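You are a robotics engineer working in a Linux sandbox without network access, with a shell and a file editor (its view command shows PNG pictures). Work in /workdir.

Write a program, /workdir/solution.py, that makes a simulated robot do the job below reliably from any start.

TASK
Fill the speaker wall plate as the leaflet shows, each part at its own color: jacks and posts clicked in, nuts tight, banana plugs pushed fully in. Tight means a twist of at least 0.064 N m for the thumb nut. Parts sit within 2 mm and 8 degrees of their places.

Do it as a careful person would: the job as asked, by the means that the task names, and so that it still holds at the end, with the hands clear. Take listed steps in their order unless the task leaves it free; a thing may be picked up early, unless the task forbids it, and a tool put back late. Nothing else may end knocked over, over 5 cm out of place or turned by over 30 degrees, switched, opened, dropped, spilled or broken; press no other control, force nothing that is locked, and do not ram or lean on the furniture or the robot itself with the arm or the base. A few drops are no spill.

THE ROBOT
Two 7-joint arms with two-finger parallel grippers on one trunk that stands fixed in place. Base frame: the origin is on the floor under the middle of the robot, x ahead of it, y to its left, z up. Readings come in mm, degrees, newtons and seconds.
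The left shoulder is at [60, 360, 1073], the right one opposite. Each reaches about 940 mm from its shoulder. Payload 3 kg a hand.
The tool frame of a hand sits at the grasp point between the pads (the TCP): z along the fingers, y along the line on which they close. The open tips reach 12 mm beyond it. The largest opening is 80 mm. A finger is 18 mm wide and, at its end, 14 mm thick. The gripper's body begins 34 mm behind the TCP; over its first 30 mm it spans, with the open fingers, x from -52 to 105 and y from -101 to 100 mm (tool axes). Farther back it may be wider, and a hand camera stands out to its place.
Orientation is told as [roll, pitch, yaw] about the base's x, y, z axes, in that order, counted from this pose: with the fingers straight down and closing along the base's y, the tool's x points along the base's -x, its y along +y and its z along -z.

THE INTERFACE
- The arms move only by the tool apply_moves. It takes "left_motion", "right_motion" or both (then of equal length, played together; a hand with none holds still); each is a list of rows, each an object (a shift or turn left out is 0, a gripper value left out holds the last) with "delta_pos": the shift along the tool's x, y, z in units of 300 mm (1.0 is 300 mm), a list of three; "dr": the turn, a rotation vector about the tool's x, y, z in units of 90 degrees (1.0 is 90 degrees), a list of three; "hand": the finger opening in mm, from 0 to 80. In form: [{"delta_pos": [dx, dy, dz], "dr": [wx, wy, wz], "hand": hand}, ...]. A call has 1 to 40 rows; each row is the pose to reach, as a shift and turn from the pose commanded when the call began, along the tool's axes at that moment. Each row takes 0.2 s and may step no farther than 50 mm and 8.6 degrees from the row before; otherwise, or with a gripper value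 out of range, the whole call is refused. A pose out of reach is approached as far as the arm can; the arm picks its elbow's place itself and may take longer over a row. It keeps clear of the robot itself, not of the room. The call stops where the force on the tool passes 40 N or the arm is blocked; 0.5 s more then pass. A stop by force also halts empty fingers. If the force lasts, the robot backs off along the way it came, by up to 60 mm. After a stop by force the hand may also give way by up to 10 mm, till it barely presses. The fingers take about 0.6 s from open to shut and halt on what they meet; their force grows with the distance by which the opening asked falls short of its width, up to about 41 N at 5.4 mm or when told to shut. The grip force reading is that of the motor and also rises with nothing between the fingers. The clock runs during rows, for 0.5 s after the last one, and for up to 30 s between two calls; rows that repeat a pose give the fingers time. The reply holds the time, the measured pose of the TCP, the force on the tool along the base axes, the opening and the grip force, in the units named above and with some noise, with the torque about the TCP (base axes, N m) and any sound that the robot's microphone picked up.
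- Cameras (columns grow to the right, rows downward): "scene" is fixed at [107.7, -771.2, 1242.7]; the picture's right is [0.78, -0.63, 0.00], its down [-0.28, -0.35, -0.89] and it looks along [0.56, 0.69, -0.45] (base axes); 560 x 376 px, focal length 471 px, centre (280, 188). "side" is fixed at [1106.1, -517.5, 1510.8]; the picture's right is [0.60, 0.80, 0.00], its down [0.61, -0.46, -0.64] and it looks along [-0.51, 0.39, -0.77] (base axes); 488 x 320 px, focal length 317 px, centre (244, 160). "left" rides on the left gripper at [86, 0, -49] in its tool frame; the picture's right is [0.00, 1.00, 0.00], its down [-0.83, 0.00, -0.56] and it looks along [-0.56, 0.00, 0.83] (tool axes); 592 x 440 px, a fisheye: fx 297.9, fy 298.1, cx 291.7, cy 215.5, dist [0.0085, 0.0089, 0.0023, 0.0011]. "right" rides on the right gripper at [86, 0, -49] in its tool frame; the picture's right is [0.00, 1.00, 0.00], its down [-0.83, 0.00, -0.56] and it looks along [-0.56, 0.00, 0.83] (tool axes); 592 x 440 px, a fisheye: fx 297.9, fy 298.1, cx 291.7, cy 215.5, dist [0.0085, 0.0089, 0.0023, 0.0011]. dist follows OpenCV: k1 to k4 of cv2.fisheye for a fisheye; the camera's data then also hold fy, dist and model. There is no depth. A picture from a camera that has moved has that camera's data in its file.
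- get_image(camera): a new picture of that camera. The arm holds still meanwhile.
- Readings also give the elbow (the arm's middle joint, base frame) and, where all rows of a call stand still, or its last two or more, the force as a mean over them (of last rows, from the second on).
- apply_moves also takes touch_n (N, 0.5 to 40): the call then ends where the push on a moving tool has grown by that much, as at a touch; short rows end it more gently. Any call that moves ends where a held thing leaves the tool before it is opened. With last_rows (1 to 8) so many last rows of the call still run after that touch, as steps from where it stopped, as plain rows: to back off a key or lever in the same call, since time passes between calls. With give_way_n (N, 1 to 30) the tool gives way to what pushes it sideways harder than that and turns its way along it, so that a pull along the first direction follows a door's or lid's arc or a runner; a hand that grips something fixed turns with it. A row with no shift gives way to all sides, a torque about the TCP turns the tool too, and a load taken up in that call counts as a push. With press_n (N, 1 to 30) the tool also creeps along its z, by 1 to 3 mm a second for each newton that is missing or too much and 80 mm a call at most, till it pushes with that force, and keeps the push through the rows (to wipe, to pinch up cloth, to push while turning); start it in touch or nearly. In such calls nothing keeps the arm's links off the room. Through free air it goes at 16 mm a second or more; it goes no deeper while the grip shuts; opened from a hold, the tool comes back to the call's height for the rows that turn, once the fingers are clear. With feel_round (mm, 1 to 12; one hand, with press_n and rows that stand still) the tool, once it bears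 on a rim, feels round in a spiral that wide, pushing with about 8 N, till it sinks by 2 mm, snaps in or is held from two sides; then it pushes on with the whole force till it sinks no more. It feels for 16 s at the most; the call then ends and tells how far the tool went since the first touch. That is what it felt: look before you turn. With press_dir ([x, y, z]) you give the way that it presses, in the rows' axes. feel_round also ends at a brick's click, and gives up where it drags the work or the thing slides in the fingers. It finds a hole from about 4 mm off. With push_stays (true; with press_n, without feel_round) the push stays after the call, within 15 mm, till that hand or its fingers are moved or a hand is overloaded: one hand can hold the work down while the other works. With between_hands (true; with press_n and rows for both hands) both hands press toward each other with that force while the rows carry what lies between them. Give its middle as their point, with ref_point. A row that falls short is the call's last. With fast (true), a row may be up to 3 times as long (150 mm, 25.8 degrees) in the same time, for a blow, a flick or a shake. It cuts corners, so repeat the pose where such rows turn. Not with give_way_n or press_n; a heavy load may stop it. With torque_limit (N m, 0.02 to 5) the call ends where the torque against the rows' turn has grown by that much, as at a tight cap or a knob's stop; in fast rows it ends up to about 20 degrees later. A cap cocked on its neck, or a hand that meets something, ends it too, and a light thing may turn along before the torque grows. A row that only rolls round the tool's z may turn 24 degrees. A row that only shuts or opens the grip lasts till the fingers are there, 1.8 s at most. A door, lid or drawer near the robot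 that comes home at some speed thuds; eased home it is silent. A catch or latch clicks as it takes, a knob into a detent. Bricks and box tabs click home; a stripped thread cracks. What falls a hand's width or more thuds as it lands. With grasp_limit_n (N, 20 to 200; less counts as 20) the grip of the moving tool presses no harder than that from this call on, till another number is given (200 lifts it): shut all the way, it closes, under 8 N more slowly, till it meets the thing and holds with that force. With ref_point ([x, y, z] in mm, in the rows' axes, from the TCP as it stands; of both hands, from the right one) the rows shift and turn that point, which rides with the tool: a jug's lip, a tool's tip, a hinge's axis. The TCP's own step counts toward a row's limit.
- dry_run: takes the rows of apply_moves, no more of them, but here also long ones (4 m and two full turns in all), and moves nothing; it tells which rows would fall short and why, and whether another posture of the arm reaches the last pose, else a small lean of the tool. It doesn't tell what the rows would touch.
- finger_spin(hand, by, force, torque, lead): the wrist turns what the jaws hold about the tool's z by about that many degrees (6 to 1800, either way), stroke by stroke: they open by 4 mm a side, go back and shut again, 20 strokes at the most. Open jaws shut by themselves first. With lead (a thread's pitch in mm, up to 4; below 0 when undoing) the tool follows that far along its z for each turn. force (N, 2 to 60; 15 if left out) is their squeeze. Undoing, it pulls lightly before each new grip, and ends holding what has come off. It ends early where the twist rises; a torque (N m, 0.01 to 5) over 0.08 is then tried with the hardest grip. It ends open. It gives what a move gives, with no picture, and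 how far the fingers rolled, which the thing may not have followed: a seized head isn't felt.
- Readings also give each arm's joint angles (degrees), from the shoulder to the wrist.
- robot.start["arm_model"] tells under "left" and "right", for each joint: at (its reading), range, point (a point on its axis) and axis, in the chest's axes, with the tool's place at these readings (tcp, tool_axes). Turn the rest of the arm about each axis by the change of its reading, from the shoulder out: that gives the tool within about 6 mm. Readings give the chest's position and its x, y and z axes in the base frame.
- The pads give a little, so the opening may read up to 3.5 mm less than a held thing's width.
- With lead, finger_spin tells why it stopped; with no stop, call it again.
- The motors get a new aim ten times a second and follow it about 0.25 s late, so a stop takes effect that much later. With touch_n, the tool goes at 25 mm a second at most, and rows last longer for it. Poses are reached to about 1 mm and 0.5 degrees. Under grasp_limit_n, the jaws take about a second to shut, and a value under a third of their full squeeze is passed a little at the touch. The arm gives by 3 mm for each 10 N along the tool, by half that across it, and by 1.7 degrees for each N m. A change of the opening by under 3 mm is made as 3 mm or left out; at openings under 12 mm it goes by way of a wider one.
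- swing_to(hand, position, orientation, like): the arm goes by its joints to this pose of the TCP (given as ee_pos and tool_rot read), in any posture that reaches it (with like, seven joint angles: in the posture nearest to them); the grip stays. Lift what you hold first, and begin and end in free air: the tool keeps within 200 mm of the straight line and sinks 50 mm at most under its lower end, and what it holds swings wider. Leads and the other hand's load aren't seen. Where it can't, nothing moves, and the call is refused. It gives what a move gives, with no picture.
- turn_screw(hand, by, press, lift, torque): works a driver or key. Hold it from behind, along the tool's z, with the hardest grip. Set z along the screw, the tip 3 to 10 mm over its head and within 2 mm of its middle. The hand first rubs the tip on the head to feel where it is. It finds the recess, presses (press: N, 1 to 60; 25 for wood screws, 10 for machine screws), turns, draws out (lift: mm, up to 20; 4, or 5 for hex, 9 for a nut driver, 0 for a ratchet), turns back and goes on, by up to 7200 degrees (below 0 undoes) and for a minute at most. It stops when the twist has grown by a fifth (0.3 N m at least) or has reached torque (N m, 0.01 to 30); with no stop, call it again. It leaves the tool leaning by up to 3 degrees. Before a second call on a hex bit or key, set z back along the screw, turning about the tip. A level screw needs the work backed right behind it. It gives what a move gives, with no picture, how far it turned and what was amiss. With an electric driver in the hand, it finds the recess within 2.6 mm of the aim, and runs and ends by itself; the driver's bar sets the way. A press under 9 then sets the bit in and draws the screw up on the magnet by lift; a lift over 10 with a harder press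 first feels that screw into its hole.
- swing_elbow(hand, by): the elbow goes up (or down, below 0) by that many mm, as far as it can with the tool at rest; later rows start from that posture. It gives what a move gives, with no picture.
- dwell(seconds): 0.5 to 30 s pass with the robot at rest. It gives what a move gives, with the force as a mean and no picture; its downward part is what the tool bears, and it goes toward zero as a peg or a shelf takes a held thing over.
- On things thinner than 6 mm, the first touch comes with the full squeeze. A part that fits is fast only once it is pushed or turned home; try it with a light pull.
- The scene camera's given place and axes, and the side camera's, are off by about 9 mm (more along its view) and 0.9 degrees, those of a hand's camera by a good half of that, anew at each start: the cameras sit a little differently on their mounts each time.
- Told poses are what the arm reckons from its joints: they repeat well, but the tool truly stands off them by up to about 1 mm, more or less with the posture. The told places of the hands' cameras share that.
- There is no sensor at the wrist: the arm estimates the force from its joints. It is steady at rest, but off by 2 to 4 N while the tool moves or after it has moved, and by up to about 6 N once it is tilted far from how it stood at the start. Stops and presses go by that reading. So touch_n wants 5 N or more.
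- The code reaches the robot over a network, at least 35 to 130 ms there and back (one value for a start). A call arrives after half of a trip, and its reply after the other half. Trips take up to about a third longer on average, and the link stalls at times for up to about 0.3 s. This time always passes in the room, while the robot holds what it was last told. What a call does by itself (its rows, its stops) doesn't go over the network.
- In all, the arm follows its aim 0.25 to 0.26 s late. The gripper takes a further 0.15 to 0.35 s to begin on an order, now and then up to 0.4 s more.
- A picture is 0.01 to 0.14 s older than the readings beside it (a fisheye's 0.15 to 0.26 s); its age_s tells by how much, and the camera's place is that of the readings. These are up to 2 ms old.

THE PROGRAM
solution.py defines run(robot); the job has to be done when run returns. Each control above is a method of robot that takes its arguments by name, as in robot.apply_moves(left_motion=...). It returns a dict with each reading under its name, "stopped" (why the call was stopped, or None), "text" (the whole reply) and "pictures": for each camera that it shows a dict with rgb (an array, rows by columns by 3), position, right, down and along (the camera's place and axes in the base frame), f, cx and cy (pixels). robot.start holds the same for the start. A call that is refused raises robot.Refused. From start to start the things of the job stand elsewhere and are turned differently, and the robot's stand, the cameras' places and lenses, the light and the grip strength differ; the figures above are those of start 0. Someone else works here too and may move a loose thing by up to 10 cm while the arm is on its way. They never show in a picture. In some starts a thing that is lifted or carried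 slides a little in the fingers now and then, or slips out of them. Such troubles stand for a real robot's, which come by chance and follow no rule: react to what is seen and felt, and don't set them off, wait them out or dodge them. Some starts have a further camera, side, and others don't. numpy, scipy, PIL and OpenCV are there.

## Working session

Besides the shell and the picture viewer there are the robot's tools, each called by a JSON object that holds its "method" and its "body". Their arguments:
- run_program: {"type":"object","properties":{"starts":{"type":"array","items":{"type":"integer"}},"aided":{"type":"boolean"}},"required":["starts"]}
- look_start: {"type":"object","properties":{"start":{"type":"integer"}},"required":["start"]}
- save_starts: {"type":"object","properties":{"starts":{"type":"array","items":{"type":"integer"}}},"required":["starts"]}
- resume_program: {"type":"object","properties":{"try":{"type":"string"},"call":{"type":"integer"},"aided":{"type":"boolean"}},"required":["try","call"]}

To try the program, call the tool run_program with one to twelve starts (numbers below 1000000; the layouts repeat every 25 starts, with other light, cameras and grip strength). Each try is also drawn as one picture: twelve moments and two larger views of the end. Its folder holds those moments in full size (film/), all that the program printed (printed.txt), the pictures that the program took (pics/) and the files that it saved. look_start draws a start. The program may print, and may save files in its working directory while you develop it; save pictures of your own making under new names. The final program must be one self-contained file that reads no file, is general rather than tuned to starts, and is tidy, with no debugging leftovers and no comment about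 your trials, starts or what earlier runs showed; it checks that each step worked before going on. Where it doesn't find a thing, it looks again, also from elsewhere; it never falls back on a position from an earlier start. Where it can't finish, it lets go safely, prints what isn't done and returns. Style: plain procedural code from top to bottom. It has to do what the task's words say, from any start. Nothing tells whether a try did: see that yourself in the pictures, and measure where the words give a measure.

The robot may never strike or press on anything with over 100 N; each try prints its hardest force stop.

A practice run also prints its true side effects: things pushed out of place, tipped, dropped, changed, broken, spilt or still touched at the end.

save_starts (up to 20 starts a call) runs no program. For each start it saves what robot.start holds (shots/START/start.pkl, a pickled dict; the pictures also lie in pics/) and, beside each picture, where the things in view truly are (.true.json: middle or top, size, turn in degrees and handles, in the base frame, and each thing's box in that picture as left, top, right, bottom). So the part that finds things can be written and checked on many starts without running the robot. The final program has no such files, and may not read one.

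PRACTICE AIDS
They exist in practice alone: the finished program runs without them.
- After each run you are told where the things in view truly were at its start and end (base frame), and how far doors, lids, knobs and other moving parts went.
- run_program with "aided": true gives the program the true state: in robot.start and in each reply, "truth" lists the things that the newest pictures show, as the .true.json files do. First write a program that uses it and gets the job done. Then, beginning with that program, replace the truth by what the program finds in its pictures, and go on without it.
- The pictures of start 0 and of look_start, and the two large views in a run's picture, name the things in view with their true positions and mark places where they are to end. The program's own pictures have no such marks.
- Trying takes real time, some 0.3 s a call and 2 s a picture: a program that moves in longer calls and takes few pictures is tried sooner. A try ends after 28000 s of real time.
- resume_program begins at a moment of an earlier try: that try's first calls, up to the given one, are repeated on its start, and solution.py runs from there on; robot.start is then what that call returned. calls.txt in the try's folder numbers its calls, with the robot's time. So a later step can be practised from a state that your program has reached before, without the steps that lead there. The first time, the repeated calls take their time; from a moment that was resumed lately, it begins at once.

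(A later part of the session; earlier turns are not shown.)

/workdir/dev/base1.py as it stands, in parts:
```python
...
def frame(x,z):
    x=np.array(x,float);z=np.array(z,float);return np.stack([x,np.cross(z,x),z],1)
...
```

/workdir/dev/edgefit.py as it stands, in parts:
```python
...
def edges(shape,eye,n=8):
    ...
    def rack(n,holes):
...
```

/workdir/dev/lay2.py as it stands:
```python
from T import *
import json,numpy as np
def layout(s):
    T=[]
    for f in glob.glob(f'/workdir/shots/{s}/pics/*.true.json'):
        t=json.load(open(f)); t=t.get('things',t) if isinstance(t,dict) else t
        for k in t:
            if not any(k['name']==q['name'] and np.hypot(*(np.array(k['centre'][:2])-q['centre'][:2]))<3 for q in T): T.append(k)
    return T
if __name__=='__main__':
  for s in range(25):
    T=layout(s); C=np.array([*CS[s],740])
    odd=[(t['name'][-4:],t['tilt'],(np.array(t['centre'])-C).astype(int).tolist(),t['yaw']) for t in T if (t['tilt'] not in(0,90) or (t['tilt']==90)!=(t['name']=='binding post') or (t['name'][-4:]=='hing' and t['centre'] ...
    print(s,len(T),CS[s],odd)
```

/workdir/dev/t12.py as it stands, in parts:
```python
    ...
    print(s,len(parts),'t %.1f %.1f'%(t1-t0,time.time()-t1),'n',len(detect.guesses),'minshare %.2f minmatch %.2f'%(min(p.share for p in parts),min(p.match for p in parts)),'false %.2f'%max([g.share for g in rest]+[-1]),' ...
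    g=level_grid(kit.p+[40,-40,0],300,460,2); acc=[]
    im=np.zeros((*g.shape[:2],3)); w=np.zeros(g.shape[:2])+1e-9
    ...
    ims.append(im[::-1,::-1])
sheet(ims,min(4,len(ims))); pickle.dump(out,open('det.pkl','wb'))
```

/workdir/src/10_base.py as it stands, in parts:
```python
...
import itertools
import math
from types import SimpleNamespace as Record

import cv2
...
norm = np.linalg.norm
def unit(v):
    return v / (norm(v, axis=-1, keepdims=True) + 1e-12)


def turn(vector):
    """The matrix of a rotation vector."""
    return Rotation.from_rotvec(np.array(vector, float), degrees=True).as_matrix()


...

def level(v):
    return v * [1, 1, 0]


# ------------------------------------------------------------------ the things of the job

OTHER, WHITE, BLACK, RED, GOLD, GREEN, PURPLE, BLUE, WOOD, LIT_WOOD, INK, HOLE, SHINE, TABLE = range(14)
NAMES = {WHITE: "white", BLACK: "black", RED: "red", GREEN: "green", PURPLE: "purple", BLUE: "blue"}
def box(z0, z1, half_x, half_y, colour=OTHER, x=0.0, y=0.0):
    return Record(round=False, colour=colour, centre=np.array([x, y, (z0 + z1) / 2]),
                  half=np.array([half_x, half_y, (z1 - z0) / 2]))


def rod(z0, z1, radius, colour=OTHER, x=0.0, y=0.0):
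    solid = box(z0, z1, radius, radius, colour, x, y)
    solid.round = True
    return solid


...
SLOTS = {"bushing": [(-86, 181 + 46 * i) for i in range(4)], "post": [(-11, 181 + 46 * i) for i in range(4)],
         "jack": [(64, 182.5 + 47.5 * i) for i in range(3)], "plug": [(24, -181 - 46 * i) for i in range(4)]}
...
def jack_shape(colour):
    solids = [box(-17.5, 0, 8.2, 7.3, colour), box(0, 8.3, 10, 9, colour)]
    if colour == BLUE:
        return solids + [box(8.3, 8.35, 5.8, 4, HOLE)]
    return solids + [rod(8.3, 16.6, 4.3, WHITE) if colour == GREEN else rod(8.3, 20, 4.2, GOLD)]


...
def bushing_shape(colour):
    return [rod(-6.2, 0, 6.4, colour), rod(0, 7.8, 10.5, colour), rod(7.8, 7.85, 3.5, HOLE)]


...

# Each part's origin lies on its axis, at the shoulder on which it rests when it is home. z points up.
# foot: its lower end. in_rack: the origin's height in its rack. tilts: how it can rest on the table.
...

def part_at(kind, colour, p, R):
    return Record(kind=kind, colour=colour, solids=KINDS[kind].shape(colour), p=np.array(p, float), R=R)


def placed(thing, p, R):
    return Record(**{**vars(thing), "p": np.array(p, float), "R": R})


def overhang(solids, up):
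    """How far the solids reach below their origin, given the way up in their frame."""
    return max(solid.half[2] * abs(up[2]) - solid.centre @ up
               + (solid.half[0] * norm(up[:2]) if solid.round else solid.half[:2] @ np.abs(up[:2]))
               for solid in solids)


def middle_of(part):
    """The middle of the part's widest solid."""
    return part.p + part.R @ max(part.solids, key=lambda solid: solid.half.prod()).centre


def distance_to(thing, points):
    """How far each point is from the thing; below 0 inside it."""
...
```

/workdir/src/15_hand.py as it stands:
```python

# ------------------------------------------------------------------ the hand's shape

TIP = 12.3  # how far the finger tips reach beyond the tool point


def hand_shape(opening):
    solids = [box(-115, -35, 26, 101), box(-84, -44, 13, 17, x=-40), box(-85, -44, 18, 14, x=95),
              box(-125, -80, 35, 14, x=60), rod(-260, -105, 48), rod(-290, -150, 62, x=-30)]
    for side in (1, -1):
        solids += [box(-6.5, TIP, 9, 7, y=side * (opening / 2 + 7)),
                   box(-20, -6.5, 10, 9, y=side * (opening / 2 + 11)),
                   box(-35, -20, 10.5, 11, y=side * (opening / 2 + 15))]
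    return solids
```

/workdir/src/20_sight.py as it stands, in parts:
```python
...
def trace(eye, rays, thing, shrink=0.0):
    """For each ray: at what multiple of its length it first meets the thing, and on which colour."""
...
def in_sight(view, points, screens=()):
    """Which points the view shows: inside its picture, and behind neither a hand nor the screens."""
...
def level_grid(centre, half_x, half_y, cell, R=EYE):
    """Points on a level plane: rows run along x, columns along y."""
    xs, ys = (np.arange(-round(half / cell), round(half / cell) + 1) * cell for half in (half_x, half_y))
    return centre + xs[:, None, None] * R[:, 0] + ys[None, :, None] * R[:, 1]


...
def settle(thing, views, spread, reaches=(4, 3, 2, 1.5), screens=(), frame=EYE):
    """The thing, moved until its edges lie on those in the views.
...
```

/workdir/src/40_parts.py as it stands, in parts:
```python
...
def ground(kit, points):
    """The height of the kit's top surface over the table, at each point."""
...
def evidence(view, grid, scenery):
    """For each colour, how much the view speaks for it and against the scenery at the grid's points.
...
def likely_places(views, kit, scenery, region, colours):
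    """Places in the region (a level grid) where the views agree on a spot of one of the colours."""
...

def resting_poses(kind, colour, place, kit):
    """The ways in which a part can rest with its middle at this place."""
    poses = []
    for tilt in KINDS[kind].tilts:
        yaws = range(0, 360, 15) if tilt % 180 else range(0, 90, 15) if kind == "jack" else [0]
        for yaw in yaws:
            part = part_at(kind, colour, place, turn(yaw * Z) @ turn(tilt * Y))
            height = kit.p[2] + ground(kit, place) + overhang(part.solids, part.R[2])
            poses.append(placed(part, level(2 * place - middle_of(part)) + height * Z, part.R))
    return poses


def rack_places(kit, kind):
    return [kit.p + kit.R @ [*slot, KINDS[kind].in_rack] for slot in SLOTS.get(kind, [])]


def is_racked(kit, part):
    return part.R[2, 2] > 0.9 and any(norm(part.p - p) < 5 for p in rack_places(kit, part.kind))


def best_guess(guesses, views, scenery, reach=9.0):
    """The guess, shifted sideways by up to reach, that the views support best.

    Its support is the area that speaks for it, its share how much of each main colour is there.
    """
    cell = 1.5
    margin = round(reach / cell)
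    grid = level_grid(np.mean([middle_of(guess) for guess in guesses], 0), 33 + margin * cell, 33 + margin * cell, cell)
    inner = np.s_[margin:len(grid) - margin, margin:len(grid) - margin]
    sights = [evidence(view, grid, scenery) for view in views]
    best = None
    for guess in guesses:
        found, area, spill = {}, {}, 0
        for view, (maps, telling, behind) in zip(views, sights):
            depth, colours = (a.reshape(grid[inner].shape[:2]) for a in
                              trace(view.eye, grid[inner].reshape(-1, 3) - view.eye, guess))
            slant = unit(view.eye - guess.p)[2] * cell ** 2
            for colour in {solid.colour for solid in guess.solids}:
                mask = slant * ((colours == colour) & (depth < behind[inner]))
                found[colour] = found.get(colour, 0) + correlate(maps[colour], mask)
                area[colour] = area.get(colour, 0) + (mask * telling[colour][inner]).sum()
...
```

```bash
cd /workdir && python3 - <<'E'
import re
p='src/10_base.py'; s=open(p).read()
s=s.replace("import math\n","import math\nimport re\n")
s=s.replace('''    solids = [box(-17.5, 0, 8.2, 7.3, colour), box(0, 8.3, 10, 9, colour)]
    if colour == BLUE:
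        return solids + [box(8.3, 8.35, 5.8, 4, HOLE)]
    return solids + [rod(8.3, 16.6, 4.3, WHITE) if colour == GREEN else rod(8.3, 20, 4.2, GOLD)]
''','''    solids = [box(-17.5, 0, 8.2, 7.3, colour), box(0, 8.2, 10, 9, colour)]
    if colour == BLUE:
        return solids + [box(8.2, 8.25, 5.4, 4, HOLE)]
    return solids + [rod(8.2, 16.5, 4.1, WHITE) if colour == GREEN else rod(8.2, 16.2, 3.6, GOLD)]
''')
s=s.replace("rod(0, 7.8, 10.5, colour), rod(7.8, 7.85, 3.5, HOLE)","rod(0, 8.1, 10.5, colour), rod(8.1, 8.15, 3.5, HOLE)")
a=s.index("# Each part's origin"); b=s.index("def part_at")
s=s[:a]+'''# The kinds of parts, in the leaflet's order. A part's origin lies on its axis, at the shoulder on which
# it rests when it is home, and z points to its top.
#   tilts: how it can rest on the table.     in_rack: the origin's height when it stands in its rack.
#   neck, waist: fingers hold it above the neck to put it in, and below the waist to hand it over.
#   seat: the origin's height over the plate when it is home. Counted from there, it meets its opening
#   at entry, is safely in at inside, and slides down to rest without force.
KINDS = {
    "jack": Record(shape=jack_shape, tilts=(0, 84, 180), in_rack=17.5, neck=4, waist=-1,
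                   seat=0, entry=17.5, inside=12, rest=5),
    "bushing": Record(shape=bushing_shape, tilts=(0, 56, 90, 180), in_rack=9, neck=1.5, waist=-0.5,
                      seat=0, entry=6.2, inside=2.5, rest=0),
    "post": Record(shape=post_shape, tilts=(90,), in_rack=22, neck=10.5, waist=9,
                   seat=8.4, entry=22, inside=15, rest=2),
    "nut": Record(shape=nut_shape, tilts=(0, 90, 180), in_rack=None, neck=7, waist=6,
                  seat=17.9, entry=13.5, inside=7, rest=3),
    "plug": Record(shape=plug_shape, tilts=(90,), in_rack=20, neck=17, waist=15,
                   seat=35, entry=19, inside=10, rest=0),
}


'''+s[b:]
s=s.replace('''def overhang(''','''def carried(thing, p, R):
    """A thing whose pose is given in the frame p, R, with its pose in the base frame."""
    return placed(thing, p + R @ thing.p, R @ thing.R)


def relative(thing, p, R):
    """A thing with its pose in the frame p, R."""
    return placed(thing, (thing.p - p) @ R, R.T @ thing.R)


def overhang(''')
s=s.replace('''def level(v):
    return v * [1, 1, 0]
''','''def level(v):
    return v * [1, 1, 0]


def angle_between(a, b):
    return math.degrees(math.acos(np.clip(unit(a) @ unit(b), -1, 1)))
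''')
s+='''

def skin(solid, spacing):
    """Points all over a solid's surface."""
    steps = [np.linspace(-1, 1, 2 * math.ceil(half / spacing) + 1) for half in solid.half]
    points = np.array([point for point in itertools.product(*steps) if max(map(abs, point)) == 1])
    if solid.round:
        points[:, :2] = unit(points[:, :2]) * np.abs(points[:, :2]).max(1, keepdims=True)
    return solid.centre + points * solid.half
'''
open(p,'w').write(s)
open('src/15_hand.py','w').write('''

# ------------------------------------------------------------------ the hand's shape

TIP = 12.3  # how far the finger tips reach beyond the tool point
PAD = 9  # half the width of a finger
WRIST = 207  # how far the wrist lies behind the tool point
PALM = [box(-115, -35, 26, 101), box(-84, -44, 13, 17, x=-40), box(-85, -44, 18, 14, x=95),
        box(-125, -80, 35, 14, x=60), rod(-260, -105, 48), rod(-290, -150, 62, x=-30)]
FINGER = [box(-6.5, TIP, PAD, 7, y=7), box(-20, -6.5, 10, 10, y=12), box(-35, -20, 10.5, 13, y=18)]
PALM_POINTS = np.vstack([skin(solid, 13 if solid.half.max() < 110 and not solid.round else 30) for solid in PALM])
FINGER_POINTS = np.vstack([skin(solid, spacing) for solid, spacing in zip(FINGER, (3.5, 7, 7))])


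def hand_shape(opening):
    return PALM + [Record(**{**vars(solid), "centre": (solid.centre + opening / 2 * Y) * [1, side, 1]})
                   for solid in FINGER for side in (1, -1)]


def clearance(p, R, opening, things, floor):
    """How much room the hand has to spare in this pose, among the things and over the floor."""
    finger = FINGER_POINTS + opening / 2 * Y
    room = np.inf
    for points, needed in ((np.vstack([finger, finger * [1, -1, 1]]), 0.8), (PALM_POINTS, 4)):
        points = points @ R.T + p
        low, high = points.min(0) - 50, points.max(0) + 50
        gaps = [distance_to(thing, points).min() for thing in things
                if not hasattr(thing, "kind") or ((thing.p > low) & (thing.p < high)).all()]
        room = min(room, min(gaps, default=np.inf) - needed)
        if room < 0 or points[:, 2].min() < floor + needed:
            return -1
    return room
''')
p='src/40_parts.py'; s=open(p).read()
a=s.index("def resting_poses")
s=s[:a]+'''def resting_poses(kind, colour, place, kit):
    """The ways in which a part can rest with its middle at this place."""
    poses = []
    for tilt in KINDS[kind].tilts:
        yaws = range(0, 360, 15) if tilt % 180 else range(0, 90, 15) if kind == "jack" else [0]
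        for yaw in yaws:
            part = part_at(kind, colour, place, turn(yaw * Z) @ turn(tilt * Y))
            height = kit.p[2] + ground(kit, place) + overhang(part.solids, part.R[2])
            poses.append(placed(part, level(2 * place - middle_of(part)) + height * Z, part.R))
    return poses


def rack_places(kit, kind):
    return [kit.p + kit.R @ [*slot, KINDS[kind].in_rack] for slot in SLOTS.get(kind, [])]


def is_racked(kit, part):
    return part.R[2, 2] > 0.9 and any(norm(part.p - p) < 5 for p in rack_places(kit, part.kind))


def correlate(image, mask):
    return cv2.matchTemplate(image.astype(np.float32), mask.astype(np.float32), cv2.TM_CCORR)


def weigh(guesses, views, kit, scenery, reach):
    """The guesses, each shifted sideways by up to reach to where the views support it best; the best first.

    A guess's support is the area that speaks for it, its share how much of each main colour is there.
    """
    cell = 1.5
    margin = round(reach / cell)
    middle = np.mean([middle_of(guess) for guess in guesses], 0)
    middle[2] = max(middle[2], kit.p[2] + ground(kit, middle) + 8)
    grid = level_grid(middle, 33 + margin * cell, 33 + margin * cell, cell)
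    inner = np.s_[margin:len(grid) - margin, margin:len(grid) - margin]
    sights = [evidence(view, grid, scenery) for view in views]
    weighed = []
    for guess in guesses:
        found, area, spill = {}, {}, 0
        for view, (maps, telling, behind) in zip(views, sights):
            depth, colours = (a.reshape(grid[inner].shape[:2]) for a in
                              trace(view.eye, grid[inner].reshape(-1, 3) - view.eye, guess))
            slant = unit(view.eye - guess.p)[2] * cell ** 2
            for colour in {solid.colour for solid in guess.solids}:
                mask = slant * ((colours == colour) & (depth < behind[inner]))
                found[colour] = found.get(colour, 0) + correlate(maps[colour], mask)
                area[colour] = area.get(colour, 0) + (mask * telling[colour][inner]).sum()
            halo = slant * (cv2.dilate(np.uint8(colours > 0), np.ones((7, 7))) > (colours > 0))
            spill = spill + correlate(np.maximum(maps[guess.colour], 0), halo)
        support = sum(found.values()) - 0.5 * spill
        at = np.unravel_index(support.argmax(), support.shape)
        whole = sum(area.values()) + 1e-6
        shifted = placed(guess, guess.p + cell * np.array([at[0] - margin, at[1] - margin, 0]), guess.R)
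        shifted.support = support[at] / len(views)
        shifted.share = min([support[at] / whole] + [0.25 + found[c][at] / area[c] for c in area if area[c] > 0.2 * whole])
        weighed.append(shifted)
    return sorted(weighed, key=lambda guess: -guess.support)


def closest_views(views, place, scenery, count=3):
    seeing = [view for view in views if in_sight(view, place + 6 * np.array([X, -X, Y, -Y]), scenery).all()]
    return sorted(seeing, key=lambda view: norm(view.eye - place) / unit(view.eye - place)[2])[:count]


def refine(part, views, kit, scenery):
    """The part with its pose fitted to its edges. Away from the kit it can only rest as it was guessed to."""
    if is_racked(kit, part):
        spread = (2, 2, 0.4, 1.5, 1.5, 3)
    elif distance_to(kit, middle_of(part)[None])[0] < (14 if abs(part.R[2, 2]) > 0.9 else 24):
        spread = (3, 3, 1, 6, 6, 8)
    else:
        spread = (3, 3, 0.3, *[2 if part.kind == "jack" and abs(part.R[2, 2]) < 0.9 else 0.5] * 2, 8)
    return settle(part, views, spread, screens=scenery)


def decide(guesses, views, kit, scenery):
    """Of the best guesses that differ in their axes, the one that colours and edges together bear out."""
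    rivals = []
    for guess in guesses:
        if guess.support > 0.7 * guesses[0].support and len(rivals) < 5 and all(
                angle_between(guess.R[:, 2], rival.R[:, 2]) > 50 for rival in rivals):
            rivals.append(guess)
    rivals = weigh([refine(rival, views, kit, scenery) for rival in rivals], views, kit, scenery, 0)

    def merit(part):
        unsteady = part.R[2, 2] < -0.9 or (part.kind in ("bushing", "nut") and part.R[2, 2] < 0.9)
        return part.match + part.support / rivals[0].support - 0.08 * unsteady

    decide.rivals = [(merit(r), r) for r in rivals]  #D
    return max(rivals, key=merit)


def detect(views, kit, scenery, low, high, wanted):
    """The loose parts that the views show between two corners, given in the kit's frame.

    wanted holds the pairs of kind and colour to look for.
    """
    def inside(place):
        local = ((place - kit.p) @ kit.R)[:2]
        return ((local > low) & (local < high)).all()

    region = level_grid(kit.p + kit.R @ [*(low + high) / 2, 0], *(high - low) / 2 + 8, 2.5, kit.R)
    colours = {colour for _, colour in wanted} | ({SHINE} if any(kind == "nut" for kind, _ in wanted) else set())
    options = [([part_at(kind, colour, p, kit.R)], 1.5) for kind, colour in wanted
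               for p in rack_places(kit, kind) if inside(p)]
    options += [(resting_poses(kind, colour, place, kit), 9)
                for spot, place in likely_places(views, kit, scenery, region, colours) if inside(place)
                for kind, colour in wanted if colour == spot or (kind, spot) == ("nut", SHINE)]
    candidates = []
    for poses, reach in options:
        near = closest_views(views, middle_of(poses[0]) + 6 * Z, scenery)
        if near:
            candidates.append((weigh(poses, near, kit, scenery, reach), near))
    parts = []
    for guesses, near in sorted(candidates, key=lambda pair: -pair[0][0].support * max(pair[0][0].share, 0)):
        best = guesses[0]
        if best.share > (0.2 if is_racked(kit, best) else 0.3) and inside(middle_of(best)) and all(
                distance_to(part, middle_of(best)[None])[0] > 4 for part in parts):
            parts.append(decide(guesses, near, kit, scenery))
            parts[-1].rivals = decide.rivals  #D
    detect.guesses = [(g[0], near) for g, near in candidates]  #D
    return parts
'''
open(p,'w').write(s)
E
cd dev; sed -i "s/^ALL=.*/ALL=[('jack',c) for c in(GREEN,PURPLE,BLUE)]+[('bushing',WHITE)]+[(k,c) for k in('post','nut','plug') for c in(RED,BLACK)]/" t12.py
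python3 - <<'E'
s=open('t12.py').read()
s=s.replace("    g=level_grid(kit.p+[40","""    L=layout(s)
    print('    extra',[(p.kind,NAMES[p.colour],(p.p-kit.p).astype(int).tolist(),'%.0f %.2f %.2f'%(angle_between(p.R[:,2],Z),p.share,p.match)) for p in parts if min(norm(p.p[:2]-t['centre'][:2]) for t in L)>9])
    g=level_grid(kit.p+[40""").replace("open('det.pkl','wb')","open('det%s.pkl'%sys.argv[2],'wb')")
open('t12.py','w').write(s)
E
(python3 t12.py 0,3,5,8,9,11 a > a.log 2>&1 & python3 t12.py 13,15,17,18,20,21 b > b.log 2>&1; wait); cat a.log b.log | cut -c1-420
```

```text
0 19 t 0.5 20.2 n 112 minshare 0.36 minmatch 0.42 false 0.23 err [-0.99 -0.39 -0.01] [0.56 0.51 0.54] ['plug[  24 -180   27] e[-1.7  -1.52 -0.42] tilt 2/0']
    extra [('jack', 'green', [133, 195, 9], '79 0.79 0.62'), ('jack', 'blue', [17, 136, 18], '1 0.66 0.43'), ('jack', 'purple', [63, 276, 17], '0 0.47 0.42')]
3 22 t 0.6 26.8 n 143 minshare 0.15 minmatch 0.24 false 0.23 err [ 0.61 -0.54  0.04] [0.46 0.59 0.66] ['bushing[-191  -32    7] e[ 1.61 -1.42  0.12] tilt 0/0', 'bushing[  36 -127    7] e[ 0.13 -0.65  0.74] tilt 8/0', 'post[-45 349   9] e[ 0.32 -1.4  -0.46] tilt 85/90']
    extra [('jack', 'blue', [98, 180, 10], '85 0.80 0.43'), ('jack', 'green', [99, 231, 9], '83 0.67 0.48'), ('jack', 'purple', [64, 277, 17], '2 0.50 0.67'), ('nut', 'black', [90, -450, 9], '90 0.43 0.24'), ('post', 'black', [18, 110, 8], '101 0.15 0.38')]
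5 19 t 0.5 25.1 n 161 minshare 0.42 minmatch 0.43 false 0.23 err [ 0.69  0.19 -0.08] [0.38 0.34 0.36] ['bushing[-116  176    7] e[ 1.13  1.49 -0.89] tilt 3/0']
    extra [('jack', 'blue', [133, 172, 9], '86 0.85 0.46'), ('jack', 'purple', [103, 276, 9], '84 0.80 0.43'), ('jack', 'green', [135, 222, 9], '82 0.81 0.49')]
8 19 t 0.6 24.7 n 137 minshare 0.49 minmatch 0.53 false 0.12 err [-0.14 -0.16 -0.27] [0.55 0.54 0.66] ['post[-74 139   9] e[ 0.12 -0.36 -2.42] tilt 90/90']
    extra [('jack', 'purple', [140, 301, 10], '84 0.88 0.64'), ('jack', 'green', [101, 209, 8], '87 0.85 0.58'), ('jack', 'blue', [82, 103, 18], '1 0.68 0.54')]
9 18 t 0.7 19.8 n 119 minshare 0.20 minmatch 0.32 false 0.30 err [ 0.04  0.25 -0.2 ] [0.4  0.5  0.45] ['bushing[-114  303    7] e[  53.93 -141.55    1.29] tilt 10/0', 'post[-122  354    9] e[146.62 -64.9   -0.56] tilt 88/90']
    extra [('jack', 'purple', [186, 282, 10], '84 0.87 0.53'), ('jack', 'blue', [106, 202, 9], '86 0.82 0.49'), ('jack', 'green', [63, 229, 17], '1 0.85 0.68'), ('nut', 'black', [90, -450, 8], '90 0.55 0.36')]
11 19 t 0.5 18.7 n 115 minshare 0.51 minmatch 0.35 false 0.23 err [-0.04 -0.28  0.11] [0.51 0.57 0.44] ['bushing[-137  299    7] e[ 1.21 -1.77  0.08] tilt 0/0', 'bushing[ 82 339   7] e[5.36 4.6  3.45] tilt 90/0', 'post[-55 322   9] e[-0.34 -2.55  2.37] tilt 88/90']
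    extra [('jack', 'purple', [162, 295, 10], '82 0.78 0.52'), ('jack', 'blue', [93, 110, 11], '83 0.80 0.54'), ('jack', 'green', [64, 228, 18], '1 0.55 0.53')]
13 19 t 0.6 23.1 n 133 minshare 0.44 minmatch 0.32 false 0.30 err [-0.44  0.51  0.  ] [0.66 0.47 0.51] ['bushing[91 13  7] e[0.71 1.31 3.02] tilt 29/0']
    extra [('jack', 'blue', [75, 134, 7], '85 0.81 0.40'), ('jack', 'purple', [231, 252, 9], '83 0.63 0.38'), ('jack', 'green', [64, 229, 17], '3 0.66 0.55')]
15 18 t 0.6 24.8 n 160 minshare 0.47 minmatch 0.37 false 0.11 err [ 0.3   0.36 -0.14] [0.57 0.75 0.43] ['bushing[ 17 160   7] e[ 1.04  0.22 -2.12] tilt 4/0', 'bushing[-167  280    7] e[ -18.76 -121.44   -0.87] tilt 0/0']
    extra [('jack', 'green', [128, 256, 10], '84 0.84 0.51'), ('jack', 'blue', [62, 134, 8], '86 0.84 0.37'), ('jack', 'purple', [63, 278, 17], '1 0.55 0.64')]
17 19 t 0.5 21.2 n 127 minshare 0.26 minmatch 0.20 false 0.27 err [ 0.12 -0.27 -0.22] [0.71 0.81 0.42] ['bushing[168 288   7] e[-1.28 -1.66 -0.1 ] tilt 1/0', 'bushing[-183   13    7] e[1.87 1.16 0.19] tilt 0/0', 'post[-11 227  22] e[ 34.8   71.48 -14.12] tilt 90/0']
    extra [('jack', 'green', [104, 221, 7], '84 0.82 0.52'), ('jack', 'blue', [133, 121, 10], '82 0.53 0.32'), ('jack', 'purple', [63, 277, 17], '2 0.58 0.58'), ('nut', 'black', [-6, 118, 0], '17 0.52 0.20')]
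18 20 t 0.9 22.1 n 127 minshare 0.37 minmatch 0.24 false 0.22 err [-0.41 -0.62  0.1 ] [0.6  0.65 0.34] ['post[-43 346   9] e[-0.57 -1.77 -0.88] tilt 87/90']
    extra [('jack', 'blue', [129, 65, 10], '84 0.82 0.40'), ('jack', 'purple', [90, 312, 9], '83 0.84 0.47'), ('jack', 'green', [188, 243, 9], '84 0.77 0.45'), ('nut', 'black', [90, -449, 8], '90 0.60 0.24')]
20 19 t 0.7 21.0 n 133 minshare 0.36 minmatch 0.32 false 0.19 err [ 0.16  0.44 -0.14] [0.56 0.42 0.41] ['nut[-146 -280    8] e[-1.4   2.14 -0.15] tilt 0/0', 'post[ 23 160   9] e[-0.31  2.22 -1.21] tilt 88/90']
    extra [('jack', 'purple', [140, 211, 9], '85 0.79 0.41'), ('jack', 'green', [64, 230, 16], '1 0.66 0.50'), ('jack', 'blue', [191, 205, 9], '89 0.61 0.39')]
21 19 t 0.5 20.9 n 140 minshare 0.41 minmatch 0.41 false 0.28 err [0.31 0.46 0.13] [0.59 0.37 0.49] ['post[  9 139   9] e[-0.82  0.9  -1.91] tilt 89/90']
    extra [('jack', 'blue', [87, 69, 7], '82 0.83 0.41'), ('jack', 'purple', [91, 283, 12], '84 0.82 0.48'), ('jack', 'green', [63, 230, 18], '0 0.81 0.68')]
```

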